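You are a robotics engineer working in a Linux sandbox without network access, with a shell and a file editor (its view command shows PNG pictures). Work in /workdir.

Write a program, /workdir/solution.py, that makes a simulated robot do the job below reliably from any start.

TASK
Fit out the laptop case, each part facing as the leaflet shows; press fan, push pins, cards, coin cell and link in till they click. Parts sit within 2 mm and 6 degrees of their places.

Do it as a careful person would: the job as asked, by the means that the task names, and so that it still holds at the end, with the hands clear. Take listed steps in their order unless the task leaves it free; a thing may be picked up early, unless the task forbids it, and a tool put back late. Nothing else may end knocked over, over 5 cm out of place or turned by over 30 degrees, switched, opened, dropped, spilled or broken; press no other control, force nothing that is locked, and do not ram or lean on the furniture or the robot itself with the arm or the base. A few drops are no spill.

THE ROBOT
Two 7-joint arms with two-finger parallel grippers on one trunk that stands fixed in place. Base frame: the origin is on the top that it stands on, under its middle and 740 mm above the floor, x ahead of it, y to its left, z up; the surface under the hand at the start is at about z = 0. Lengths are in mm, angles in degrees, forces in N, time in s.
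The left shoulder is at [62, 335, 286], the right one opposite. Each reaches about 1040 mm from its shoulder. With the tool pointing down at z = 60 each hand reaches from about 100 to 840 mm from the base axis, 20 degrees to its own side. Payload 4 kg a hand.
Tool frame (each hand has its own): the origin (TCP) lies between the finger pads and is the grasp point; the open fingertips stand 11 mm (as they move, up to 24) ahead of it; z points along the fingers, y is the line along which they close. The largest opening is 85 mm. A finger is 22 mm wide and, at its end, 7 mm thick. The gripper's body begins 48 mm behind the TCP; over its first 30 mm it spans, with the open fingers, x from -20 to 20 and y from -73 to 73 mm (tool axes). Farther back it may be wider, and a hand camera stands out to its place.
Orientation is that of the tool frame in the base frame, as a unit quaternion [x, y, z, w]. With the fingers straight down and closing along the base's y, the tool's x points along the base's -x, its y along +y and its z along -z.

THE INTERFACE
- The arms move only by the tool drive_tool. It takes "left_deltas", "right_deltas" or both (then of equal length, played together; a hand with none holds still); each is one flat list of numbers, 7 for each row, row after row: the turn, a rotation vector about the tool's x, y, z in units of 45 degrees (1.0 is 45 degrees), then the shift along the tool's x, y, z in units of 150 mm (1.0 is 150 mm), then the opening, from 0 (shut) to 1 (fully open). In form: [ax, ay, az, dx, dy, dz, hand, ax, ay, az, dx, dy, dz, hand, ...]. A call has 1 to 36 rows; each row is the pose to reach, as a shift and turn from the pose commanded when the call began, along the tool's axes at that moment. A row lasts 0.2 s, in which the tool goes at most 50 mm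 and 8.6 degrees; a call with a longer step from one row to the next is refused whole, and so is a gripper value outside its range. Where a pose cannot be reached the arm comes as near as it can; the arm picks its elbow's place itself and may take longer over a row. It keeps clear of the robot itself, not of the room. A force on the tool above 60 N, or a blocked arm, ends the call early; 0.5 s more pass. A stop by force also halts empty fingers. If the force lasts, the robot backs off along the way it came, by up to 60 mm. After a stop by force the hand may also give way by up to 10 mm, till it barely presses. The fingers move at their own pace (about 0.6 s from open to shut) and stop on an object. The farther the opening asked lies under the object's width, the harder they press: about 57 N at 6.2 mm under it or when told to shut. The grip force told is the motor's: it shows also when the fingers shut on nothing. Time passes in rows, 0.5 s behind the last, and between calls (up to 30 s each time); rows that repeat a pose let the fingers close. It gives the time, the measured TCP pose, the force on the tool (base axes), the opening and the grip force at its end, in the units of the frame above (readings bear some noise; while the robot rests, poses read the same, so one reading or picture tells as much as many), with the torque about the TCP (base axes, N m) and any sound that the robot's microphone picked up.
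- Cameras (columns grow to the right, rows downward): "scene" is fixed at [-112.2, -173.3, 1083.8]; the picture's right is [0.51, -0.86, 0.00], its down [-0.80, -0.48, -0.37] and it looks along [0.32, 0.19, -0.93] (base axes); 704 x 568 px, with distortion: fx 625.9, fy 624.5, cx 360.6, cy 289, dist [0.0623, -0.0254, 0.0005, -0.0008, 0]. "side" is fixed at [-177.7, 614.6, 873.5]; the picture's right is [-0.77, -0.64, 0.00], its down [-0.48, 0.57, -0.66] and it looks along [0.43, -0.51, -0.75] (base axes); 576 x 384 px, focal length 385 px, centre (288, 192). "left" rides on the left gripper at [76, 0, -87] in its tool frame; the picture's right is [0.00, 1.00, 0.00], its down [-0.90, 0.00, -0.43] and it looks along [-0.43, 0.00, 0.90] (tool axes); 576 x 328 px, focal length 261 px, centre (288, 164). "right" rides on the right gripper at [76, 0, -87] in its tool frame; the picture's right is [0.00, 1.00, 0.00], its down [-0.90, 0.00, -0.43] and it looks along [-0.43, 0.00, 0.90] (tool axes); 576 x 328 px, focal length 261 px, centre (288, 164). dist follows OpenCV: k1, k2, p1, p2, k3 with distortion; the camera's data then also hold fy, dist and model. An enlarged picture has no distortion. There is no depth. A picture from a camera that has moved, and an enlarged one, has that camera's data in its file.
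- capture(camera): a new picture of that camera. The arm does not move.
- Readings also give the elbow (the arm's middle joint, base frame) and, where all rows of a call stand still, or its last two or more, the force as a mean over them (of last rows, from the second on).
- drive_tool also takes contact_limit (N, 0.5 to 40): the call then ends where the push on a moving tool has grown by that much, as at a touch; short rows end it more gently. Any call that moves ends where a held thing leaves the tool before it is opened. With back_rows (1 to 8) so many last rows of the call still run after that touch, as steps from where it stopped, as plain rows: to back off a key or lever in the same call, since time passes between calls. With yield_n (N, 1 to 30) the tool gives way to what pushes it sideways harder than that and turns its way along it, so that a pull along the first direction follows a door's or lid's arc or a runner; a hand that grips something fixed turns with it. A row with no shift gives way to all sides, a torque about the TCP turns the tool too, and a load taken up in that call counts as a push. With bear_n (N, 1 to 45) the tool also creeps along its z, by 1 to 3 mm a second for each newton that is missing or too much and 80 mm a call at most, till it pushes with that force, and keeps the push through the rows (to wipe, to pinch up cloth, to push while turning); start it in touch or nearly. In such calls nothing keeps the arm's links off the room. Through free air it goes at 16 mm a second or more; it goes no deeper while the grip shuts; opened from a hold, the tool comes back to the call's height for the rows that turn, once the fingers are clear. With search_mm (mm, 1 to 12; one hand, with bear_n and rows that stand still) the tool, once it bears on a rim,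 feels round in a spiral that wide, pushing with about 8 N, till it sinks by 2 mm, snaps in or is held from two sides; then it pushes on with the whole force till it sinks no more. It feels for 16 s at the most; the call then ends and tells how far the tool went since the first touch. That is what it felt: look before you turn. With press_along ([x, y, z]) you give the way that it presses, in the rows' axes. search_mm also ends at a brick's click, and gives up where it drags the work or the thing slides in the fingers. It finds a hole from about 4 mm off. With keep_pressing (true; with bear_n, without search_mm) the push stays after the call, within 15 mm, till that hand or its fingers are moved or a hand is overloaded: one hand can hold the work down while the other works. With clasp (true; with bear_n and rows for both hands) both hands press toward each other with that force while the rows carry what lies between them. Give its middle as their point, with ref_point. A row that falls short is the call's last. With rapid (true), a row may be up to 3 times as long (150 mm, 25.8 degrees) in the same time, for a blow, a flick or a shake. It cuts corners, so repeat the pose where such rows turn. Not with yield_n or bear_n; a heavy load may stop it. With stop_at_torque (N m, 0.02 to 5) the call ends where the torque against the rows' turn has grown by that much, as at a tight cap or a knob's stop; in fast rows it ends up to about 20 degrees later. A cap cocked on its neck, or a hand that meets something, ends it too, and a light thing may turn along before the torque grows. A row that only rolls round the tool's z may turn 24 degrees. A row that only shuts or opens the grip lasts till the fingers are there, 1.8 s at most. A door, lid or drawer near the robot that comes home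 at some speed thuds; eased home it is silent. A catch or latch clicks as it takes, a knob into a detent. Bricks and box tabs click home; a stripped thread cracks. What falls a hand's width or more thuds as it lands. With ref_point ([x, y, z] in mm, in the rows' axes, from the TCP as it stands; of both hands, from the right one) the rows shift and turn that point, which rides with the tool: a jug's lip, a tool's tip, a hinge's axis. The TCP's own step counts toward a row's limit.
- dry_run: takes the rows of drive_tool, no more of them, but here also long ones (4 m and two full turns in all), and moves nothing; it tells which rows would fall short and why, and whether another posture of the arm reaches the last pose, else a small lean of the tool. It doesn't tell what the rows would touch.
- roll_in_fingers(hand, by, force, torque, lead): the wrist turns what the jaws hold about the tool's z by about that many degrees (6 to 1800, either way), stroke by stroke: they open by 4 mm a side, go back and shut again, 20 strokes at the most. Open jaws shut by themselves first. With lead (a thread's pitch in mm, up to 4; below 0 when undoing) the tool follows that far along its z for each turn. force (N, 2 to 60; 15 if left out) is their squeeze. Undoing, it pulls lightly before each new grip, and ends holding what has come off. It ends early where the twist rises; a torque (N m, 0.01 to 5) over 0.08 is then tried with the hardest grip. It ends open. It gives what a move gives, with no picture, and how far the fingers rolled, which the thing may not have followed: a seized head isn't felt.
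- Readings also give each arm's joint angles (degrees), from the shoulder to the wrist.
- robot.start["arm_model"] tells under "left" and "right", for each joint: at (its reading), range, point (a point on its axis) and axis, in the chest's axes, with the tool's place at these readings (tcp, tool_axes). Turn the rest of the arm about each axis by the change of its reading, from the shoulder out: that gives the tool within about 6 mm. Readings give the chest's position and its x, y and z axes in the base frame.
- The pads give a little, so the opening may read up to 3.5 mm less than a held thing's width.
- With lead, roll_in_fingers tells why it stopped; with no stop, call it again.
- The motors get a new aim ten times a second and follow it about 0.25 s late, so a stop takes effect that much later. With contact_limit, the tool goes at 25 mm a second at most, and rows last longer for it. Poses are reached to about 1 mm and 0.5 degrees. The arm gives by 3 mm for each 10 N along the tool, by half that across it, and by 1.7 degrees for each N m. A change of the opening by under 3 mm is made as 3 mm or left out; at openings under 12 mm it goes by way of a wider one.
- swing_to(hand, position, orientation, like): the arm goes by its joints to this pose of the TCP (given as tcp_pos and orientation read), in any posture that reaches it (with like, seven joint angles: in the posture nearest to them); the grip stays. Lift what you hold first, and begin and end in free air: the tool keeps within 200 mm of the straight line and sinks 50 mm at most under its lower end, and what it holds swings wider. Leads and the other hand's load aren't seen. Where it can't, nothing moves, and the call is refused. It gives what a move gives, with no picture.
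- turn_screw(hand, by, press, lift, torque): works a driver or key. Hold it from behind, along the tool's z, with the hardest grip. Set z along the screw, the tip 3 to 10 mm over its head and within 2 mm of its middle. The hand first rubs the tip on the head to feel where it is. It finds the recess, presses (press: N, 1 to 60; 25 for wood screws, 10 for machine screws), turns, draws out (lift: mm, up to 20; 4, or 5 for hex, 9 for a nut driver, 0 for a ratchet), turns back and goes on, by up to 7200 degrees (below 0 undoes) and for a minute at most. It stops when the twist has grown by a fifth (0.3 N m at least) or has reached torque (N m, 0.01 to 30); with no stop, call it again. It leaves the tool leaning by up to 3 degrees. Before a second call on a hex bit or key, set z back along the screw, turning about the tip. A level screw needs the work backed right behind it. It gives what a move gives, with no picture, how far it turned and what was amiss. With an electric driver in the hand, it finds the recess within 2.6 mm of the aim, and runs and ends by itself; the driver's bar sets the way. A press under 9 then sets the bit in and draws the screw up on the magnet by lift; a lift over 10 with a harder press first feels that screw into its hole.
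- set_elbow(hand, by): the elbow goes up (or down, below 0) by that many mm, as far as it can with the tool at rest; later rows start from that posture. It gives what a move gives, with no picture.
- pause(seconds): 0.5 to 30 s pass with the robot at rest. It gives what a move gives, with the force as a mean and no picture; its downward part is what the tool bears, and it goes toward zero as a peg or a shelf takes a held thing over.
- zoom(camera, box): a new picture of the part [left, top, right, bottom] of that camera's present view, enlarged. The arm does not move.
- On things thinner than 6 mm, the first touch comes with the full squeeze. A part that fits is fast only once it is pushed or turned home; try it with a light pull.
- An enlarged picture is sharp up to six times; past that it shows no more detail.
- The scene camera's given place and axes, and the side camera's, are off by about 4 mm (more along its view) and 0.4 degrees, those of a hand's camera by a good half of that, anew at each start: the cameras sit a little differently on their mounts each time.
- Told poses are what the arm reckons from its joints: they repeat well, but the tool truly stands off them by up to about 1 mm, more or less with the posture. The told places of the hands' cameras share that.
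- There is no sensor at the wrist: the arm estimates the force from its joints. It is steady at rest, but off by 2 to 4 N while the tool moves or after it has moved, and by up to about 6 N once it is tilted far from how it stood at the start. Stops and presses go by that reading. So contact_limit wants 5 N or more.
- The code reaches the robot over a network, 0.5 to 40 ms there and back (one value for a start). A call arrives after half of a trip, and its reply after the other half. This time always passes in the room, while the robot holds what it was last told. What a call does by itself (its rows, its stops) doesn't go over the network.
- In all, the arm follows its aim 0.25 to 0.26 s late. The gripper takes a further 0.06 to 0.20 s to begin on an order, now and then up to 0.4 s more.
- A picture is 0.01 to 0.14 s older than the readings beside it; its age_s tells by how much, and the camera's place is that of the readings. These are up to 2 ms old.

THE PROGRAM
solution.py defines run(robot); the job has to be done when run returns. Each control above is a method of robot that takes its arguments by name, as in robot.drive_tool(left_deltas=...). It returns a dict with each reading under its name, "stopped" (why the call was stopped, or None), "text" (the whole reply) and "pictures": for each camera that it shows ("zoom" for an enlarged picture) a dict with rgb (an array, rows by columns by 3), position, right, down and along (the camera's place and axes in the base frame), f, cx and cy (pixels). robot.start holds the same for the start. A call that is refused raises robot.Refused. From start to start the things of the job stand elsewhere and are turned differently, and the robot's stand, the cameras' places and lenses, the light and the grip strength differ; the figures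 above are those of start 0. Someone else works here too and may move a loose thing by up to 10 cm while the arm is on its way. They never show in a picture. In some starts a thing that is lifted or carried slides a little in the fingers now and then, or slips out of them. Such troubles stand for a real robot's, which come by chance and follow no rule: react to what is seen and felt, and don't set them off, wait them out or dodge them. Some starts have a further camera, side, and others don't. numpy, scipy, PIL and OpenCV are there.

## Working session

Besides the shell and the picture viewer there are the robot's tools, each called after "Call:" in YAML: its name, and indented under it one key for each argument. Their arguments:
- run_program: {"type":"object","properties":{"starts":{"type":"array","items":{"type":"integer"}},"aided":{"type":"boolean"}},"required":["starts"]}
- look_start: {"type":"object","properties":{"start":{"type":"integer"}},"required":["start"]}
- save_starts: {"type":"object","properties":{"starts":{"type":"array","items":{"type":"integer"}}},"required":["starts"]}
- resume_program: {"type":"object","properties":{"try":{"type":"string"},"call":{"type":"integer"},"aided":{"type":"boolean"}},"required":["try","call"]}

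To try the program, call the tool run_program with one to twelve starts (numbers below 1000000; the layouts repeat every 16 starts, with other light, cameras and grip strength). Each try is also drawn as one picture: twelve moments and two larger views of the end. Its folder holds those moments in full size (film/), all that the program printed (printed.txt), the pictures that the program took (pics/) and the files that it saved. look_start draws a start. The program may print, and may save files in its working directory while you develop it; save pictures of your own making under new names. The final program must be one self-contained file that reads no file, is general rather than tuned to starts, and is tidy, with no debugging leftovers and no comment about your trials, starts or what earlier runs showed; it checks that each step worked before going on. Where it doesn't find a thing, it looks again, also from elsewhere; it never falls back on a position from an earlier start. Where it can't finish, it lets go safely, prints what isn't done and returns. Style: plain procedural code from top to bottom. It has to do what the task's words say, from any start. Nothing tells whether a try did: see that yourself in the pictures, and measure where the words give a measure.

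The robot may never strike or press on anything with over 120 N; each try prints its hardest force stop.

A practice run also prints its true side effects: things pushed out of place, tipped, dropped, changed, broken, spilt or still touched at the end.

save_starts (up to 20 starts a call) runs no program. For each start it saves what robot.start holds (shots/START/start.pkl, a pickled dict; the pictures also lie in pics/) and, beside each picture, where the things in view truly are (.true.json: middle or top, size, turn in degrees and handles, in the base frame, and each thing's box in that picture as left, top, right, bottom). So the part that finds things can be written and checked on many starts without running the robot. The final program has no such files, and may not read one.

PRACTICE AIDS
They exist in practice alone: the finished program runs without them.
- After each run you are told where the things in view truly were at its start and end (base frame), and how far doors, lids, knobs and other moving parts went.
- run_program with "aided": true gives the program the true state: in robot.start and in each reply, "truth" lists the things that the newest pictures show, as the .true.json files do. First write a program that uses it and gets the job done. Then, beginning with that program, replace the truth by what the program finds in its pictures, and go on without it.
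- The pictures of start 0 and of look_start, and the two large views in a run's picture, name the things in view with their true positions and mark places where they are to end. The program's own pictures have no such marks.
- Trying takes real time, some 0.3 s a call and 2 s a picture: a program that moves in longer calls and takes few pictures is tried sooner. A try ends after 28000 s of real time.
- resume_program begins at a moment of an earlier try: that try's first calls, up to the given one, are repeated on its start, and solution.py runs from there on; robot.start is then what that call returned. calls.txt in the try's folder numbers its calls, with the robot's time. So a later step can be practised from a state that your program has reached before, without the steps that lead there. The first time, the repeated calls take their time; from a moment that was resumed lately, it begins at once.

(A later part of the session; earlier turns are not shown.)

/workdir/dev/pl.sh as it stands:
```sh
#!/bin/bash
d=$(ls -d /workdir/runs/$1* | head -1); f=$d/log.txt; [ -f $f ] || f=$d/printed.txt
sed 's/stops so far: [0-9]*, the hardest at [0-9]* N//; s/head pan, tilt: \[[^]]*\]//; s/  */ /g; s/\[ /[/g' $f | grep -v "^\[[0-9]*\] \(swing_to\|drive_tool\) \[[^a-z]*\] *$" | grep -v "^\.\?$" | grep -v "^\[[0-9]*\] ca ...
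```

View /workdir/runs/034_start36/film.png

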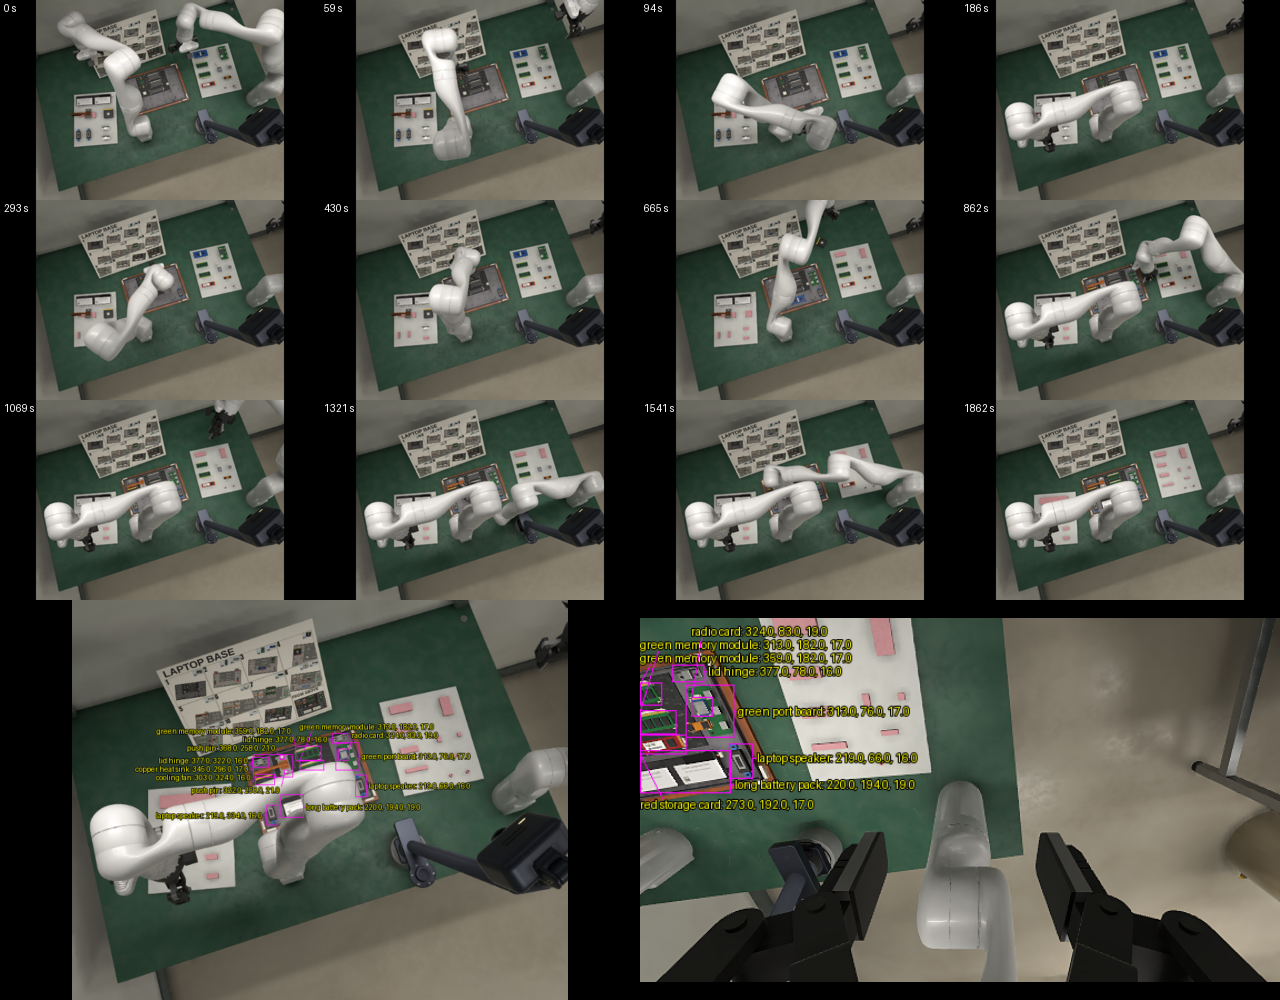

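```bash
cd /workdir; ls; wc -l src/*.py; bash dev/pl.sh 034_start36 200 | sed -n 1,200p | tail -80
```

```text
dev
pics
runs
shots
solution.py
src
start0
  101 src/a_head.py
  202 src/b_shapes.py
  344 src/c_arm.py
  131 src/d_see.py
  230 src/e_find.py
  272 src/f_plan.py
  264 src/g_look.py
  313 src/h_job.py
   77 src/i_run.py
 1934 total
[952] changes 80 0.014
[952] seek pin
[955] changes 81 0.157
[955] seek pin 0.51(175,678,5) 0.47(243,508,18) 0.47(165,620,19)
[963] locate 83 pin 0.31 [172.3 683.3 7.5] yaw 77 lean 0.6 moved 6 TRUE(368,258,21 yaw -166 tilt 0 z[14, 28])
[973] locate 85 pin 0.34 [246.8 504.4 14.4] yaw -12 lean 3.7 moved 6 TRUE(368,258,21 yaw -166 tilt 0 z[14, 28])
[981] locate 87 pin 0.28 [155.7 608.4 28. ] yaw 74 lean 2.0 moved 15 TRUE(368,258,21 yaw -166 tilt 0 z[14, 28])
[1015] refused left [-2.3 -1. 17.8 86.7 0.3 85.8 -9.9] -> [-90. -16. 0. 92. -0. 104. 0.] [393. 453. 424.] [60. 520. 456.] other [-9.5 -15.9 0.7 92.2 0.1 103.8 0.5]
[1039] seek pin 0.63(324,-199,8) 0.57(426,-305,6) 0.50(159,-44,19) 0.48(659,85,4)
[1039] seek pin 0.63(324,-199,8) 0.57(426,-305,6) 0.50(159,-44,19) 0.48(659,85,4) 0.92(376,61,21) 0.85(375,93,21) 0.80(372,307,21)
[1062] locate 89 pin 0.51 [373.5 63.6 13.6] yaw 88 lean 18.2 moved 4 TRUE(368,258,21 yaw -166 tilt 0 z[14, 28])
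[1062] failed impossible
[1084] locate 91 pin 0.55 [375.9 106.1 5.4] yaw 90 lean 36.1 moved 13 TRUE(368,258,21 yaw -166 tilt 0 z[14, 28])
[1084] failed impossible
[1103] changes 92 0.008
[1103] seek pin 0.63(324,-199,8) 0.80(372,307,21) 0.68(300,222,21) 0.58(371,272,21)
[1125] locate 94 pin 0.69 [376. 306.9 10.2] yaw 179 lean 5.8 moved 4 TRUE(368,258,21 yaw -166 tilt 0 z[14, 28])
[1125] failed impossible
[1143] changes 95 0.008
[1143] seek pin 0.63(324,-199,8) 0.68(300,222,21) 0.73(324,256,18) 0.53(371,214,21)
[1159] refused left [-27.7 0.7 -11.9 125.5 0.3 54. -14.2] -> [20. 8. 0. 143. -0. 29. -20.] [306. 400. 211.] [259. 256. 117.] other [-9.6 -15.9 0.5 92.2 0.3 103.8 0.2]
[1166] locate 97 pin 0.57 [337.4 236. 32.6] yaw 90 lean 8.3 moved 24 TRUE(368,258,21 yaw -166 tilt 0 z[14, 28])
[1166] failed impossible
[1181] changes 98 0.013
[1181] seek pin 0.63(324,-199,8) 0.68(300,222,21) 0.70(371,272,21) 0.58(356,218,21)
[1203] locate 100 pin 0.98 [368.5 257.6 19.9] yaw 174 lean 90.3 moved 15 TRUE(368,258,21 yaw -166 tilt 0 z[14, 28])
[1203] failed impossible
[1220] changes 101 0.013
[1220] seek pin 0.63(324,-199,8) 0.68(300,222,21) 0.55(321,251,19) 0.67(371,214,20)
[1229] locate 103 pin 0.73 [303.7 210.9 8. ] yaw 83 lean 24.7 moved 12 TRUE(368,258,21 yaw -166 tilt 0 z[14, 28])
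[1229] failed impossible
[1244] locate 105 pin 0.54 [366.9 211.5 14.7] yaw 3 lean 4.5 moved 5 TRUE(368,258,21 yaw -166 tilt 0 z[14, 28])
[1244] failed impossible
[1244] failed: no pin was found within reach
[1254] locate 107 pin 0.65 [323.3 254.1 15.3] yaw 178 lean 2.1 moved 4 TRUE(368,258,21 yaw -166 tilt 0 z[14, 28])
[1254] failed impossible
[1274] locate 109 pin 0.78 [321. -192.7 11.3] yaw -63 lean 0.1 moved 7 TRUE(321,-194,12 yaw -153 tilt 90 z[5, 18])
[1292] locate 111 pin 0.78 [320.2 -192.4 11.8] yaw -63 lean 0.0 moved 1 TRUE(321,-194,12 yaw -153 tilt 90 z[5, 18])
[1292] PLAN right tilt 10 cost 1.85 square rise 0.0 spread 8.0 
[1296] lower short 0.04 lat [0.38 0.24] F [-1.0, 0.6, 0.8] False
[1299] picked 10.8 32.1
[1311] inhand 112 pin [-0.06 -0.02 -0.06 -0. -0.79 0. ] [0.77]
[1311] hole [0.25 0.25]
[1318] EASE short 1.45 [-1.26 -0.18] [-0.5 -1.4 -0.2]
[1334] CHECK 116 [0.33 1.82 0.15] [0.93 0.71] TRUE(322,258,22 yaw -127 tilt 0 z[15, 29])
[1339] lower short 0.6 lat [0.56 -1.06] F [0.6, 1.3, 2.3] False
[1344] drive_tool [323.63 258.72 48.95] [-1.2, -0.9, 7.9] heard: snap
[1349] press right True [0 1 5]@[0.7 -0.1 2.2] [-1 -1 8]@[0.6 -0.1 0.9]SNAP
[1349] ====== 10 memory
[1374] locate 118 memory 0.93 [344. -111.4 13. ] yaw -95 lean 0.5 moved 1 TRUE(344,-112,15 yaw -95 tilt 0 z[13, 17])
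[1374] PLAN left tilt 0 cost 1.19 (0, 0, True) rise 0.0 spread 8.0 
[1378] lower short -0.42 lat [0.38 0.4 ] F [-1.1, 1.6, -0.1] False
[1381] picked 30.0 19.5
[1385] inhand 119 memory [-0.24 0.03 0.03 0.16 -0.17 -0.03] [0.91]
[1388] lower short -0.62 lat [0.23 0.42] F [2.6, 0.8, -0.9] False
[1396] CHECK 123 [0.5 1.32 0.87] [0.92 0.93] TRUE(360,182,19 yaw -90 tilt 0 z[17, 20])
[1402] lower short 0.33 lat [0.18 -0.49] F [-1.0, -0.4, 0.2] False
[1411] drive_tool [359.32 181.93 41.63] [-4.7, 1.9, 35.5] heard: snap
[1414] press left True [-1 0 10]@[0.4 -0.5 -1.1] [-4 -1 26]@[0.7 -0.8 -1.5] [-4 0 32]@[0.7 -0.8 -1.7] [-5 2 36]@[0.3 -0.6 -2.6]SNAP
[1414] ====== 11 memory
[1444] locate 125 memory 0.91 [280.2 -105.6 12.2] yaw 85 lean 0.9 moved 1 TRUE(280,-107,15 yaw 85 tilt 0 z[13, 17])
[1444] PLAN right tilt 0 cost 1.42 (0, 0, True) rise 0.0 spread 8.0 
[1448] lower short -0.21 lat [0.17 0.44] F [-0.6, -0.2, 1.5] False
[1451] picked 30.0 19.6
[1462] inhand 126 memory [0.38 0.1 0.25 0.16 -0.25 -0.11] [0.73]
[1466] lower short -0.19 lat [-0.03 0.12] F [0.6, 2.1, 0.1] False
[1474] CHECK 130 [0.52 1.28 0.71] [0.93 0.89] TRUE(313,183,19 yaw -90 tilt 0 z[17, 20])
[1480] lower short 0.74 lat [0.14 0.06] F [-0.2, 0.0, 2.0] False
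[1493] drive_tool [313.91 182.28 43. ] [-3.4, -8.2, 36.6] heard: snap
[1496] press right True [-1 -3 10]@[0.1 0.1 0.4] [-4 -7 32]@[0.1 0.2 0. ] [-4 -7 35]@[0.1 0.1 0. ] [-3 -8 37]@[-0.2 -0.1 -1.1]SNAP
[1496] ====== 12 coin
[1524] locate 132 coin 0.8 [281.3 -262.8 14. ] yaw -95 lean 2.8 moved 0 TRUE(281,-264,15 yaw -95 tilt 0 z[13, 16])
[1524] PLAN right tilt 8 cost 2.45 (0, 0, True) rise 0.0 spread 8.0 
[1528] lower short 0.05 lat [0.1 -0.02] F [-0.8, 1.1, 0.5] False
[1531] picked 20.0 17.9
[1540] inhand 133 coin [-0.19 -0.07 -0.04 -0.14 0.09 0.25] [0.9]
[1541] inhand 135 coin [-0.05 0.02 -0.07 -0.09 -0.01 0.22] [0.89]
[1544] lower short -0.46 lat [-0.09 0.22] F [-0.4, 0.3, -0.4] False
[1553] CHECK 139 [0.24 1.89 1.84] [0.95 0.91] TRUE(279,262,18 yaw -89 tilt 0 z[17, 20])
[1559] lower short 0.76 lat [-0.23 0.63] F [-0.4, -0.1, 2.6] False
```

```bash
cd /workdir; cat src/a_head.py src/b_shapes.py src/c_arm.py
```

```text
"""Fits out the laptop case in the leaflet's order, guided by the hand cameras.

Every thing is a small model of convex bodies. Models are found in overview pictures, fitted to the edges
of close pictures, and then picked, set on their seats, pressed and checked one after the other.
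Lengths are in mm and angles in degrees; poses are 4 x 4 matrices in the base frame.
"""
from itertools import islice, product

import cv2
import numpy as np
from numpy.linalg import inv, norm
from scipy.sparse.csgraph import dijkstra
from scipy.spatial import ConvexHull
from scipy.spatial.transform import Rotation

S = {}
SIDE = {'left': 1, 'right': -1}
OTHER = {'left': 'right', 'right': 'left'}


class Failed(Exception):
    """A step did not work; the caller looks again and tries anew."""


class Refusal(Failed):
    """The robot would not take an order."""


# ---------------------------------------------------------------- poses

def turn(axis, degrees=1.0):
    return cv2.Rodrigues(np.asarray(axis, float) * np.radians(degrees))[0]


def rotvec(R):
    return Rotation.from_matrix(R).as_rotvec(degrees=True)


def frame(R=np.eye(3), p=(0, 0, 0)):
    T = np.eye(4)
    T[:3, :3], T[:3, 3] = R, p
    return T


def shift(x, y, z):
    return frame(p=(x, y, z))


def rx(a):
    return frame(turn((1, 0, 0), a))


def ry(a):
    return frame(turn((0, 1, 0), a))


def rz(a):
    return frame(turn((0, 0, 1), a))


def apply(T, P):
    return np.asarray(P, float) @ T[:3, :3].T + T[:3, 3]


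def gap(A, B):
    """The shift and the turn that lead from pose A to pose B, in A's axes."""
    D = inv(A) @ B
    return np.r_[D[:3, 3], rotvec(D[:3, :3])]


def nudge(d):
    return frame(turn(d[3:]), d[:3])


def unit(v):
    return v / (norm(v, axis=-1, keepdims=True) + 1e-9)


def heading(v):
    return np.degrees(np.arctan2(v[1], v[0]))


def climb(z):
    """How steeply a unit vector with this z rises."""
    return np.degrees(np.arcsin(np.clip(z, -1, 1)))


def lean(T):
    """How far a pose's z is from upright."""
    return 90 - climb(T[2, 2])


def raised(T, by):
    return shift(0, 0, by) @ T


def pointing(yaw, tilt=0.0):
    """A tool that points down with its camera toward yaw; a tilt above 0 swings the fingers toward the camera."""
    return rz(yaw) @ ry(-tilt) @ rx(180)


# ---------------------------------------------------------------- models

def solid(points, colour, crisp=True):
    """A convex body with its planes and edges. Only a crisp body shows edges inside its outline."""
    points = np.asarray(points, float)
    hull = ConvexHull(points)
    planes, face = np.unique(hull.equations.round(4) + 0.0, axis=0, return_inverse=True)
    edges = []
    for i, (corners, neighbours) in enumerate(zip(hull.simplices, hull.neighbors)):
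        for k, j in enumerate(neighbours):
            if i < j and face[i] != face[j]:
                one, other = planes[face[i], :3], planes[face[j], :3]
                edges.append([*points[np.delete(corners, k)].ravel(), *one, *other, crisp and one @ other < 0.75])
    return dict(points=points, planes=planes, edges=np.array(edges), colour=colour)


def oblong(x, y, w, d):
    return np.array([(-w, -d), (w, -d), (w, d), (-w, d)]) / 2 + (x, y)


def circle(x, y, r, n=24):
    a = np.arange(n) * 2 * np.pi / n
    return np.c_[np.cos(a), np.sin(a)] * r * (1 + 3.3 / n ** 2) + (x, y)


def rounded(w, d, radii):
    """An oblong with its corners rounded, counterclockwise from the upper right one."""
    corners = []
    for k, (corner, r) in enumerate(zip(((1, 1), (-1, 1), (-1, -1), (1, -1)), radii)):
        a = np.radians(90 * k + np.linspace(0, 90, 5))
        corners.append(np.multiply(corner, (w / 2 - r, d / 2 - r)) + r * np.c_[np.cos(a), np.sin(a)])
    return np.vstack(corners)


def level(outline, z):
    return np.c_[outline, np.full(len(outline), z)]


def prism(outline, z0, z1, colour):
    return solid(np.r_[level(outline, z0), level(outline, z1)], colour)


def level_rings(rings, n):
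    return np.vstack([level(circle(0, 0, r, n), z) for r, z in rings])


def lathed(x, y, rings, colour, n=24):
    return solid(level_rings(rings, n) + (x, y, 0), colour, False)


def box(x, y, w, d, z0, z1, colour, bevel=0.0):
    if not bevel:
        return prism(oblong(x, y, w, d), z0, z1, colour)
    b = 2 * bevel
    rings = [(w - b, d - b, z) for z in (z0, z1)]
    rings += [(w - u, d - v, z) for u, v in ((0, b), (b, 0)) for z in (z0 + bevel, z1 - bevel)]
    return solid(np.vstack([level(oblong(x, y, u, v), z) for u, v, z in rings]), colour, False)


def mark(outline, z, colour):
    """A print, or the rim of a hole, on a level face."""
    points, up = level(outline, z), np.tile((0, 0, 1, 0, 0, 1, 1), (len(outline), 1))
    return dict(prism(outline, z - 0.2, z + 0.01, colour), edges=np.c_[points, np.roll(points, 1, 0), up])


def lug(x, y, facing, length, z0, z1, colour):
    """A chamfered guide whose inner face is at (x, y) and looks along the given angle."""
    side = [(0, z0), (-2, z0), (-2, z1), (-1.2, z1), (0, z1 - 1.6)]
    points = [(u, v, z) for u, z in side for v in (-length / 2, length / 2)]
    return solid(apply(shift(x, y, 0) @ rz(facing), points), colour)


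def corner_lugs(x, y, w, d, play, inset, length, z0, z1, colour):
    lugs = []
    for u in (-1, 1):
        for v in (-1, 1):
            lugs.append(lug(x + u * (w / 2 + play), y + v * (d / 2 - inset), 90 + 90 * u, length, z0, z1, colour))
            lugs.append(lug(x + u * (w / 2 - inset), y + v * (d / 2 + play), -90 * v, length, z0, z1, colour))
    return lugs


def peg(x, y, top):
    return lathed(x, y, ((1.6, FLOOR), (1.6, top - 2), (0.6, top)), 'dark', 12)


def model(solids):
    joined = {key: np.vstack([s[key] for s in solids]) for key in ('points', 'planes', 'edges')}
    return dict(joined, solids=solids, first=np.cumsum([0] + [len(s['planes']) for s in solids[:-1]]))


FLOOR, BOARD = 11.0, 13.5


def case_solids():
    """The case in its jig: x to the right and y upward as in the leaflet, z from the bench."""
    s = [box(0, 0.7, 347, 238.6, 0, 8, 'orange'), box(0, 1, 316, 210, 8, FLOOR, 'grey'), box(0, 36, 176, 126, FLOOR, BOARD, 'dark')]
    for y in (75, 29):
        s += [mark(oblong(18, y, 65.8, 27.8), 15.3, 'dark'), box(18, y + 17.25, 55.7, 3.5, BOARD, 15.8, 'white')]
        s += corner_lugs(18, y, 68, 30, 0.25, 3, 5.1, BOARD, 18.1, 'white')
    s += [mark(oblong(8, -11, 77.8, 19.8), 15.3, 'dark'), box(50.45, -11, 4, 10, BOARD, 15.8, 'white')]
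    s += corner_lugs(8, -11, 80, 22, 0.25, 3, 5.1, BOARD, 18.1, 'white')
    s += [prism(circle(-62, -5, 9.5), BOARD, 15.5, 'white')]
    s += [box(-58, 61, 23.9, 23.9, BOARD, 16.85, 'green'), mark(oblong(-58, 61, 12.1, 10.1), 16.95, 'metal')]
    s += [box(81.5, 9, 12, 12, 14.7, 16.5, 'white'), lug(73.7, 9, 0, 8.1, 14.7, 19.3, 'white')]
    s += [box(125, y, 39.7, d, FLOOR, 12.7, 'grey') for y, d in ((65, 7.7), (25, 19.6), (-7, 7.7))]
    s += [peg(110, y, 19.1) for y in (65, -7)]
    s += corner_lugs(-124.05, 19, 52, 52, 0.4, 4.5, 8, FLOOR, 16, 'grey')
    s += corner_lugs(0, -65, 84, 40, 0.35, 3.5, 6, FLOOR, 13.45, 'grey')
    for u in (-1, 1):
        s += [prism(circle(-58, 61 + 23 * u, 5.05), BOARD, 17, 'yellow'), mark(circle(-58, 61 + 23 * u, 2.3), 17, 'dark')]
        s += [lug(-58, 61 + 30.35 * u, -90 * u, 10.1, BOARD, 20.05, 'white')]
        s += [lug(79.5, 9 + 7.3 * u, -90 * u, 6.1, 14.7, 19.3, 'white'), lug(-140.05, 61 + 8.5 * u, -90 * u, 8, FLOOR, 16, 'grey')]
        s += [peg(u * x, y, 18.7) for x, y in ((135, 88.5), (109, 88.5), (134, -37), (134, -93))]
        s += [box(72 * u, -65, 11.7, 39.7, FLOOR, 14.3, 'grey'), lug(98.5 * u, -81, 90 + 90 * u, 14, FLOOR, 19, 'grey')]
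        s += [box(158 * u, 1, 4, 208, 8, 20, 'dark', 0.6), box(0, 0.85 + 105.35 * u, 320.2, 4, 8, 20, 'dark', 0.6)]
        for v in (-1, 1):
            s += [lug(-62 + 7.25 * u, -5 + 7.25 * v, heading((-u, -v)), 5, BOARD, 17.8, 'white')]
            s += [lug(-58 + 16.35 * u, 61 + 25 * v, 90 + 90 * u, 6.1, BOARD, 20.05, 'white')]
            s += [lug(84 * u, -65 + 27.5 * v, -90 * v, 14, FLOOR, 19, 'grey')]
            s += [box(165 * u, 0.8 + 94.2 * v, 6.55, 26.1, 8, 15.05, 'white'), box(146.5 * u, 0.8 + 113.2 * v, 26.1, 6.55, 8, 15.05, 'white')]
    return s


def port_solids():
    s = [box(0, 0, 44, 84, 0, 1.6, 'green'), box(-7, 11.2, 19.9, 27.9, 1.6, 3.7, 'dark'), box(-7, 28.5, 10, 3.5, 1.6, 4.1, 'white')]
    s += corner_lugs(-7, 11.2, 22, 30, 0.3, 3, 5.1, 1.6, 6.55, 'white')
    s += [box(-14.5, -20, 12, 12, 1.6, 3.8, 'white'), lug(-6.7, -20, 180, 8.1, 1.6, 6.6, 'white')]
    s += [lug(-12.5, -20 + 7.3 * v, -90 * v, 6.1, 1.6, 6.6, 'white') for v in (-1, 1)]
    s += [box(16.2, y, 11.9, 13.8, 1.6, 7.4, 'metal') for y in (-26.4, 0, 26.4)]
    return s + [mark(circle(-15, y, 2.05), 1.6, 'hole') for y in (-36, 36)]


SHAPES = {name: model(solids) for name, solids in dict(
    case=case_solids(),
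    port=port_solids(),
    leaflet=[solid(apply(rx(59.3), box(0, 149, 424, 298, -2, 0, 'white')['points']), 'white', False)],
    stand=[lathed(0, 0, ((44, 0), (44, 70)), 'dark', 12), box(-25, 0, 190, 54, 70, 95, 'dark')]
    + [lathed(55, y, ((44, 0), (44, 280)), 'white', 12) for y in (-330, 330)],
    speaker=[box(0, 0, 21.9, 44, 0, 8.9, 'black', 1.2), mark(oblong(0, 0, 14.1, 28.1), 9.1, 'metal'),
             mark(oblong(0, 0, 8, 20), 9.12, 'black')]
    + [s for y in (-28, 28) for s in (prism(circle(0, y, 6.2), 0, 4, 'blue'), mark(circle(0, y, 2), 4, 'hole'))],
    hinge=[box(0, 3.5, 39.6, 17.8, 0, 2, 'metal', 0.3), box(0, 1.2, 13.9, 13.1, 2, 8.6, 'metal'),
           solid([(x, y, z) for x in (-19.9, 19.9) for y, z in circle(9.85, 5, 3.5)], 'dark')]
    + [mark(circle(x, 0, 2.35), 2, 'hole') for x in (-13, 13)],
    touchpad=[box(0, 0, 84, 40, 0, 1.6, 'blue'), box(0, 0, 6, 24, 1.6, 3.4, 'white')]
    + [box(x, 0, 14.1, 14.1, 1.6, 2.9, 'dark') for x in (-18, 18)],
    fan=[prism(rounded(52, 52, (1, 1, 5, 5)), 0, 8.8, 'black'), mark(oblong(0, 23.45, 50, 5), 9, 'yellow'),
         mark(circle(0, -2.05, 7.85), 9.1, 'metal')],
    sink=[box(0, 0, 31.6, 59.8, 0, 2, 'metal', 0.3), mark(oblong(0, 0, 26.1, 26.1), 2.1, 'orange'),
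          box(-40.1, 0, 104.1, 10, 2.4, 5.7, 'orange', 0.8), box(-66, 0, 51.7, 15.8, -5.9, 2.4, 'orange')]
    + [mark(circle(0, y, 2.8), 2, 'hole') for y in (-23, 23)],
    pin=[solid(apply(ry(90), level_rings(((5.5, 0), (5.5, 7.2), (4.7, 8)), 24)), 'metal'),
         solid(apply(ry(90), level_rings(((2, 0), (2, -4.2), (1, -5.6)), 16)), 'metal', False)],
    memory=[box(0, 0, 68, 30, 0, 1.6, 'green'), mark(oblong(-0.2, 13.35, 65.3, 3.2), 1.6, 'yellow')]
    + [box(x, -1.95, 12, 16, 1.6, 4.1, 'dark') for x in (-24, -8, 8, 24)],
    coin=[lathed(0, 0, ((9.6, 0), (9.9, 0.3), (9.9, 2.9), (9.6, 3.2)), 'metal', 32),
          mark(oblong(0, 0, 8, 1.7), 3.2, 'dark'), mark(oblong(0, 0, 1.7, 8), 3.2, 'dark')],
    storage=[box(0, 0, 80.1, 22, 0, 1.6, 'red'), mark(oblong(38.2, 0.2, 3.5, 19.2), 1.6, 'yellow'),
             box(20, 0, 14, 14, 1.6, 3.9, 'dark'), box(-13.55, 0, 38.1, 15.1, 1.6, 4.1, 'white')],
    link=[box(0, 0, 44, 13.9, 0, 3.3, 'orange')] + [box(x, 0, 12, 11.9, 3.3, 5.6, 'black') for x in (-14.5, 14.5)],
    radio=[box(0, 0, 22.1, 30, 0, 1.6, 'blue'), mark(oblong(-0.2, 13.35, 19.3, 3.2), 1.6, 'yellow'),
           box(0, -2.85, 19, 21, 1.6, 4.1, 'metal')],
    battery=[box(0, 0, 195.9, 53.6, 0, 6, 'black', 0.6), box(107, 17.4, 5.6, 9.7, 1.4, 5, 'white'),
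             mark(oblong(64.1, 18.4, 60, 15.9), 6.3, 'black')]
    + [mark(oblong(x, -7.3, 87.6, 38.4), 6, 'metal') for x in (-51.05, 51.05)]).items()}


def tip_z(opening):
    """How far the fingertips stand ahead of the TCP."""
    return np.sqrt(57.49 ** 2 - (opening / 2 - 5.7) ** 2) - 33.0


def finger_solids(opening):
    """In the tool's frame: the two layers of each finger's pad, and last the two links that carry them."""
    outline = rounded(22, 37.5, (6, 6, 0.5, 0.5)) + (0, tip_z(opening) - 18.75)
    layers = [(s * (opening / 2 + a), s * (opening / 2 + b)) for a, b in ((0, 1.55), (1.55, 6.6)) for s in (-1, 1)]
    pads = [solid([(x, y, z) for x, z in outline for y in ys], 'dark') for ys in layers]
    return pads + [box(0, s * (opening / 2 + 15), 30, 34, -70, tip_z(opening) - 33, 'dark') for s in (-1, 1)]


def crossings(shape, points, eye):
    """For each point and each body: where the line from the point (0) to the eye (1) enters and leaves it."""
    planes = shape['planes'].astype(np.float32)
    at_point = np.float32(points) @ planes[:, :3].T + planes[:, 3] + 0.06
    slope = np.float32(eye - points) @ planes[:, :3].T
    t = -at_point / np.where(np.abs(slope) < 1e-6, 1e-6, slope)
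    enter = np.maximum.reduceat(np.where(slope < -1e-6, t, 0), shape['first'], axis=1).clip(0)
    leave = np.minimum.reduceat(np.where(slope < -1e-6, 1, t), shape['first'], axis=1)
    return enter, leave


def hidden(shape, T, points, eye):
    enter, leave = crossings(shape, apply(inv(T), points), apply(inv(T), eye))
    return (enter < leave).any(1)


def distances(shape, T, points):
    """How far each point is from a shape at the least; below 0 inside it."""
    beyond = apply(inv(T), points) @ shape['planes'][:, :3].T + shape['planes'][:, 3]
    return np.maximum.reduceat(beyond, shape['first'], axis=1).min(1)


# ---------------------------------------------------------------- the arms

CAMERA = frame(np.array([[0, -0.9029, -0.4299], [1, 0, 0], [0, -0.4299, 0.9029]]), (76.0, 0.0, -87.0))
HAND_BALLS = np.array([(0, -50, -58, 24), (0, 0, -62, 22), (0, 50, -58, 24), (0, -25, -100, 34), (0, 25, -100, 34), (-20, 0, -110, 35),
                       (0, 0, -130, 42), (0, 0, -180, 46), (84, 0, -98, 34), (58, -25, -168, 30), (58, 25, -168, 30)], float)
STAND_BALLS = np.array([(0, 0, 10, 52), (0, 0, 50, 45), (45, 0, 85, 36), (0, 0, 90, 38), (-50, 0, 85, 40), (-95, 0, 85, 40)]
                       + [(-0.28 * z + 22, 0, z, 30) for z in range(130, 900, 45)]
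                       + [(55, y, z, 58) for y in (-330, 330) for z in range(10, 320, 50)], float)
CLUTTER = 31.0
NOTHING = np.zeros((0, 3))


def act(name, **arguments):
    try:
        S['now'] = {**S['now'], **getattr(S['robot'], name)(**arguments)}
    except S['robot'].Refused as refusal:
        raise Refusal(f'{name} was refused: {refusal}')
    S['clicked'] |= any(line.startswith('heard') and ('snap' in line or 'click' in line) for line in S['now']['text'].split('\n'))
    return S['now']


def tool(hand):
    """The tool's pose, brought in line with the place that the hand's camera told last."""
    return frame(Rotation.from_quat(S['now'][hand + '_orientation']).as_matrix(), S['now'][hand + '_tcp_pos'] + S['bias'][hand])


def force(hand):
    return np.array(S['now'][hand + '_contact_force'], float)


def joints(hand):
    return np.array(S['now'][hand + '_joint angles'], float)


def opening(hand):
    return S['now'][hand + '_opening']


def shoulder(hand):
    return np.array([60.0, 330.0 * SIDE[hand], 286.0])


def forward(hand, q):
    """The tool's pose, and each joint's place and axis, at these joint angles."""
    arm = S['arm'][hand]
    R, p, points, axes = np.eye(3), S['chest'], [], []
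    for at, point, axis, angle in zip(arm['at'], arm['point'], arm['axis'], q):
        points.append(R @ point + p)
        axes.append(R @ axis)
        R = R @ turn(axis, angle - at)
        p = points[-1] - R @ point
    return frame(R @ arm['tool_axes'].T, R @ arm['tcp'] + p), np.array(points), np.array(axes)


def posture(hand, T):
    """Joint angles for a pose with the elbow up, or None where it is out of reach or near a joint's end."""
    wrist = apply(T, (0, 0, -310)) - shoulder(hand)
    if not 248 < norm(wrist) < 715:
        return None
    bend = np.degrees(np.arccos((norm(wrist) ** 2 - 421 ** 2 - 314 ** 2) / (2 * 421 * 314)))
    rise = 90 - climb(unit(wrist)[2]) - climb(314 * np.sin(np.radians(bend)) / norm(wrist))
    q = np.array([-SIDE[hand] * heading(wrist), rise, 0, bend, 0, 0, 0])
    at, _, axes = forward(hand, q)
    basis = np.c_[np.cross(axes[5], axes[4]), axes[5], axes[4]]
    q[4:] = Rotation.from_matrix(basis.T @ T[:3, :3] @ at[:3, :3].T @ basis).as_euler('ZYZ', degrees=True)
    if abs(q[4]) > 90:
        q[4:] = q[4] + 180, -q[5], q[6] + 180
    for _ in range(8):
        at, points, axes = forward(hand, q)
        miss = np.r_[(T[:3, 3] - at[:3, 3]) / 300, cv2.Rodrigues(T[:3, :3] @ at[:3, :3].T)[0].ravel()]
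        if np.abs(miss).max() < 5e-3:
            q, limits = (q + 180) % 360 - 180, S['arm'][hand]['range']
            return q if min((q - limits[:, 0]).min(), (limits[:, 1] - q).min()) > 1.5 and abs(q[6]) < 168 else None
        J = np.c_[np.cross(axes, at[:3, 3] - points) / 300, axes].T * (1, 1, 0.1, 1, 1, 1, 1)
        q = q + np.degrees(J.T @ np.linalg.solve(J @ J.T + 1e-3 * np.eye(6), miss)) * (1, 1, 0.1, 1, 1, 1, 1)
    return None


def hand_balls(T, width=30.0, load=NOTHING):
    """Balls (x, y, z, radius) that hold the hand's body, then the fingers, then the corners of what they hold."""
    fingers = [(x, y * (width / 2 + 3), z, 5) for x in (-7, 7) for y in (-1, 1) for z in (tip_z(width) - 5, -10)]
    local = np.r_[HAND_BALLS, fingers, level(load, 0)]
    return np.c_[apply(T, local[:, :3]), local[:, 3]]


def arm_balls(hand, q, width=30.0, load=NOTHING):
    """Balls that hold the arm from above the shoulder, and then those of the hand."""
    T, points, _ = forward(hand, q)
    links = np.r_[np.linspace(points[1], points[3], 7)[4:], np.linspace(points[3], points[5], 6)[1:],
                  np.linspace(points[5], points[6], 4)[1:3]]
    return np.r_[level(links, 50), hand_balls(T, width, load)]


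def bottom(balls):
    return (balls[:, 2] - balls[:, 3]).min()


def room_for(hand, balls):
    """The least room between these balls and the walls, the leaflet, the robot's stand and the parked arm."""
    P, r = balls[:, :3], balls[:, 3]
    other_base = [(55, -330 * SIDE[hand], z, 70 + 20 * (z > 200)) for z in range(10, 320, 50)]
    fixed = np.r_[STAND_BALLS + (0, 0, 0, 6), other_base, S['parked'][OTHER[hand]] + (0, 0, 0, 25)]
    room = [(norm(P[:, None] - fixed[:, :3], axis=2) - fixed[:, 3]).min(1),
            S['bench'][1, 0] - P[:, 0], P[:, 1] - S['bench'][0, 1] + 30, S['bench'][1, 1] + 30 - P[:, 1]]
    if S['leaflet'] is not None:
        x, y, z = apply(inv(S['leaflet']), P).T
        room.append(np.max([np.abs(x) - 212, -y, 0.51 * z - 0.86 * y, z - 258], axis=0) - 4)
    return (np.min(room, axis=0) - r).min()


def reachable(hand, poses, width=30.0, load=NOTHING, room=0.0):
    """Whether the arm has room at all these poses and takes them in one and the same way."""
    postures = []
    for T in poses:
        q = posture(hand, T)
        if q is None or any(hand == other and norm(gap(T, U)[:3]) < 70 and norm(gap(T, U)[3:]) < 35 for other, U in S['barred']):
            return False
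        balls = arm_balls(hand, q, width, load)
        if room_for(hand, balls) < room or bottom(balls[:len(balls) - len(load) - 8]) < 14:
            return False
        postures.append(q)
    return np.ptp(postures, axis=0).max() < 75


def drive(hand, poses, grip=None, **options):
    """Plays poses as rows of one call; grip is the opening to ask for, in mm. Tells why it was stopped, if it was."""
    S['grip'][hand] = S['grip'][hand] if grip is None else float(np.clip(grip / 85, 0, 1))
    steps = [gap(aim(hand), pose).round(4) for pose in poses]
    rows = [float(v) for d in steps for v in (*(d[3:] / 45), *(d[:3] / 150), S['grip'][hand])]
    act('drive_tool', **{hand + '_deltas': rows}, **options)
    note_aim(hand, poses[-1])
    return S['now']['stopped']


def aim(hand):
    """The pose that the hand was last told to take; rows count from it."""
    return shift(*S['bias'][hand]) @ S['aim'][hand]


def note_aim(hand, T):
    given_up = S['now']['stopped'] or 'now the measured' in S['now']['text']
    S['aim'][hand] = shift(*-S['bias'][hand]) @ (tool(hand) if given_up else T)


def trim_aim(hand):
    """A hand in free air stands near its aim, so the reading corrects what the aim is thought to be."""
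    d = gap(aim(hand), tool(hand))
    S['aim'][hand] = S['aim'][hand] @ nudge(d * (1 if norm(d[:3]) > 1.2 else 0.4))


def move(hand, T, grip=None, step=30.0, **options):
    """Goes straight to a pose."""
    A = aim(hand)
    d = gap(A, T)
    n = int(np.clip(max(norm(d[:3]) / step, norm(d[3:]) / 6) + 1, 1, 35))
    return drive(hand, [A @ nudge(d * min(k / n, 1)) for k in range(1, n + 2)], grip, **options)


def set_fingers(hand, width):
    """Opens or shuts the fingers; a stop by force halts them, so they are then told once more."""
    if drive(hand, [aim(hand)] * 4, width):
        drive(hand, [aim(hand)] * 4, width)


def holding(hand):
    return S['now'][hand + '_gripper_force'] > 4 and opening(hand) > 3


def sweep(one, other):
    """The largest turn of a joint between two postures; the last joint counts less."""
    return (np.abs(other - one) * (1, 1, 1, 1, 1, 1, 0.4)).max(-1)


def swing(hand, T, q):
    """Goes by the joints, in stretches short enough to be taken as they are."""
    stretches = np.linspace(joints(hand), q, int(sweep(joints(hand), q) / 50) + 2)
    for before, like in zip(stretches, stretches[1:]):
        if sweep(joints(hand), before) > 8:
            raise Refusal('the arm took another posture')
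        pose = T if sweep(like, q) < 0.01 else forward(hand, like)[0]
        act('swing_to', hand=hand, position=(pose[:3, 3] - S['bias'][hand]).tolist(), like=like.tolist(),
            orientation=Rotation.from_matrix(pose[:3, :3]).as_quat().tolist())
        note_aim(hand, pose)
        if S['now']['stopped']:
            raise Failed('stopped on the way')


def glide(hand, q):
    """Follows the way of a swing row by row, for where the robot finds no way of its own. Tells whether the arm kept up."""
    poses = [forward(hand, like)[0] for like in np.linspace(joints(hand), q, int(sweep(joints(hand), q)) + 2)[1:]]
    for k in range(0, len(poses), 24):
        rows = poses[k:k + 24]
        if drive(hand, rows):
            raise Failed('stopped on the way')
        if norm(gap(tool(hand), rows[-1])) > 8:
            return False
    return True


def lifted(hand, T, load):
    """A pose raised until the hand and its load pass over all that lies on the bench."""
    return raised(T, max(CLUTTER + 4 - bottom(hand_balls(T, opening(hand), load)), 0))


def folded(hand, angle):
    """A pose high above the arm's base, from which the arm can turn any way."""
    return shift(*shoulder(hand)) @ rz(angle) @ shift(190, 0, 170) @ pointing(0)


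def stations(hand, end, load):
    """Poses through which a way to a pose may lead: at places between, turned in ways between, low and high."""
    start, middle = tool(hand), shoulder(hand) * (1, 1, 0)
    A, B = start[:3, 3], end[:3, 3]
    turns = [forward(hand, q)[0] for q in np.linspace(joints(hand), posture(hand, end), 4)]
    turns += [pointing(heading(T[:, 1]) + 90) for T in (start, end)]
    places = [*np.linspace(A, B, 4), middle + (230, -130 * SIDE[hand], 0), middle + (200, -270 * SIDE[hand], 0)]
    places += [middle + 250 * unit((P - middle) * (1, 1, 0)) for P in (A, B)]
    drawn_in = [folded(hand, heading(P - middle)) for P in (A, B)] + [raised(T, up) for T in (start, end) for up in (45, 150)]
    return drawn_in + [raised(lifted(hand, frame(T[:3, :3], place * (1, 1, 0)), load), up)
                       for T, place, up in product(turns, places, (0, 15, 90, 260))]


def toll(hand, one, other, load, pinched=0.0):
    """What a swing costs: its time, and more where there is little room or a load is carried high.
    pinched is the lack of room that is put up with, since the arm has it already."""
    postures = np.linspace(one, other, int(sweep(one, other) / 3) + 3)[1:]
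    room, highs = 25, []
    for q in np.r_[postures[len(postures) // 2:], postures[:len(postures) // 2]]:
        balls = arm_balls(hand, q, opening(hand), load)
        room = min(room, room_for(hand, balls))
        if room < -pinched or bottom(balls) < CLUTTER:
            return np.inf
        highs.append(bottom(balls[-len(load):]) - CLUTTER if len(load) else 0)
    return (1.5 + sweep(one, other) / 25) * (1 + np.mean(highs) / 20) + (25 - room) / 5


def route(hand, end, load, refused):
    """A cheap clear way to a pose as a list of (pose, joint angles), or None.
    Swings are tried only as they come up; the longer that takes, the more the tried ones are preferred."""
    stops = [(None, joints(hand)), (end, posture(hand, end))]
    if stops[1][1] is None:
        return None
    if not refused and toll(hand, stops[0][1], stops[1][1], load) < 4.5 + sweep(stops[0][1], stops[1][1]) / 20:
        return stops[1:]
    for T in stations(hand, end, load):
        q = posture(hand, T)
        if q is not None and min(sweep(q, other) for _, other in stops) > 1.5 and toll(hand, q, q, load) < np.inf:
            stops.append((T, q))
    Q = np.array([q for _, q in stops])
    high = np.array([bottom(arm_balls(hand, q, 30, load)[-len(load):]) - CLUTTER if len(load) else 0 for q in Q]).clip(0)
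    costs = (1.5 + sweep(Q[:, None], Q) / 25) * (1 + (high[:, None] + high) / 40)
    for one, other in refused:
        costs[np.ix_(sweep(Q, one) < 12, sweep(Q, other) < 12)] = np.inf
    known = np.zeros(costs.shape, bool)
    pinched = max(1 - room_for(hand, arm_balls(hand, Q[0], opening(hand), load)), 0)
    while known.sum() < 2500:
        doubt = np.where(known, 1, 1 + (known.sum() / 500) ** 2)
        before, way = dijkstra(costs * doubt, indices=0, return_predecessors=True)[1], [1]
        while way[0] > 0:
            way.insert(0, before[way[0]])
        if way[0] < 0:
            return None
        if known[way[:-1], way[1:]].all():
            return [stops[k] for k in way[1:]]
        for i, j in zip(way, way[1:]):
            if not known[i, j]:
                costs[i, j], known[i, j] = toll(hand, Q[i], Q[j], load, pinched * (i == 0)), True
    return None


def cross(hand, end, load):
    """Takes the arm over the bench to a pose. Tells whether there was a way."""
    refused = []
    while len(refused) < 4:
        way = route(hand, end, load, refused)
        if way is None:
            break
        try:
            for pose, q in way:
                swing(hand, pose, q)
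                if sweep(joints(hand), q) > 8 and pose is not way[-1][0]:
                    raise Refusal('the arm took another posture')
            return True
        except Refusal:
            refused.append((joints(hand), q))
    way = route(hand, end, load, []) if refused else None
    return way is not None and all(glide(hand, q) for _, q in way)


def travel(hand, T, load=NOTHING):
    """Goes to a pose: up, across and down, with the other arm parked. A pose that it cannot come to is barred."""
    if not S['idle'][OTHER[hand]]:
        park(OTHER[hand])
    S['idle'][hand] = False
    start = lifted(hand, aim(hand), load)
    if start[2, 3] > aim(hand)[2, 3] + 1 and move(hand, start, step=12):
        raise Failed('stopped on the way up')
    there = cross(hand, lifted(hand, T, load), load)
    if there and norm(gap(aim(hand), T)) > 1 and move(hand, T, step=12):
        raise Failed('stopped on the way down')
    if not there or norm(gap(tool(hand), T)) > 6:
        S['barred'].append((hand, T))
        raise Failed('there is no clear way')


def parking(hand):
    """The folded pose that is turned as far outward as the walls allow."""
    for angle in (90, 70, 50, 30, 10, -10):
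        T = folded(hand, SIDE[hand] * angle)
        P = arm_balls(hand, posture(hand, T))
        if (SIDE[hand] * (P[:, 1] - S['bench'][int(hand == 'left'), 1]) + P[:, 3]).max() < 0:
            break
    return T


def park(hand):
    other, S['idle'][OTHER[hand]] = S['idle'][OTHER[hand]], True
    try:
        travel(hand, parking(hand))
    finally:
        S['idle'][OTHER[hand]] = other
    S['idle'][hand] = True


def set_bench(corners):
    """Notes the bench's least and greatest x and y, and where the arms then park."""
    S['bench'] = np.array(corners, float)
    S['parked'] = {hand: arm_balls(hand, posture(hand, parking(hand))) for hand in SIDE}
    S['idle'] = {hand: norm(gap(tool(hand), parking(hand))) < 10 for hand in SIDE}


def wake(robot):
    arms = {hand: {key: np.array(value, float) for key, value in robot.start['arm_model'][hand].items()} for hand in SIDE}
    for arm in arms.values():
        arm['axis'] = unit(arm['axis'])
    S.clear()
    S.update(robot=robot, now=robot.start, arm=arms, chest=np.array(robot.start['chest position'], float), leaflet=None,
             case=None, grip=dict.fromkeys(SIDE, 1.0), fix=dict.fromkeys(SIDE, np.eye(4)), bias=dict.fromkeys(SIDE, np.zeros(3)),
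             white={}, views=[], things=[], doubted=[], barred=[], missed=[], placed={}, load=None, clicked=False,
             latched=set(), random=np.random.default_rng(0))
    S['aim'] = {hand: tool(hand) for hand in SIDE}
    set_bench([(-100, -430), (650, 430)])
```

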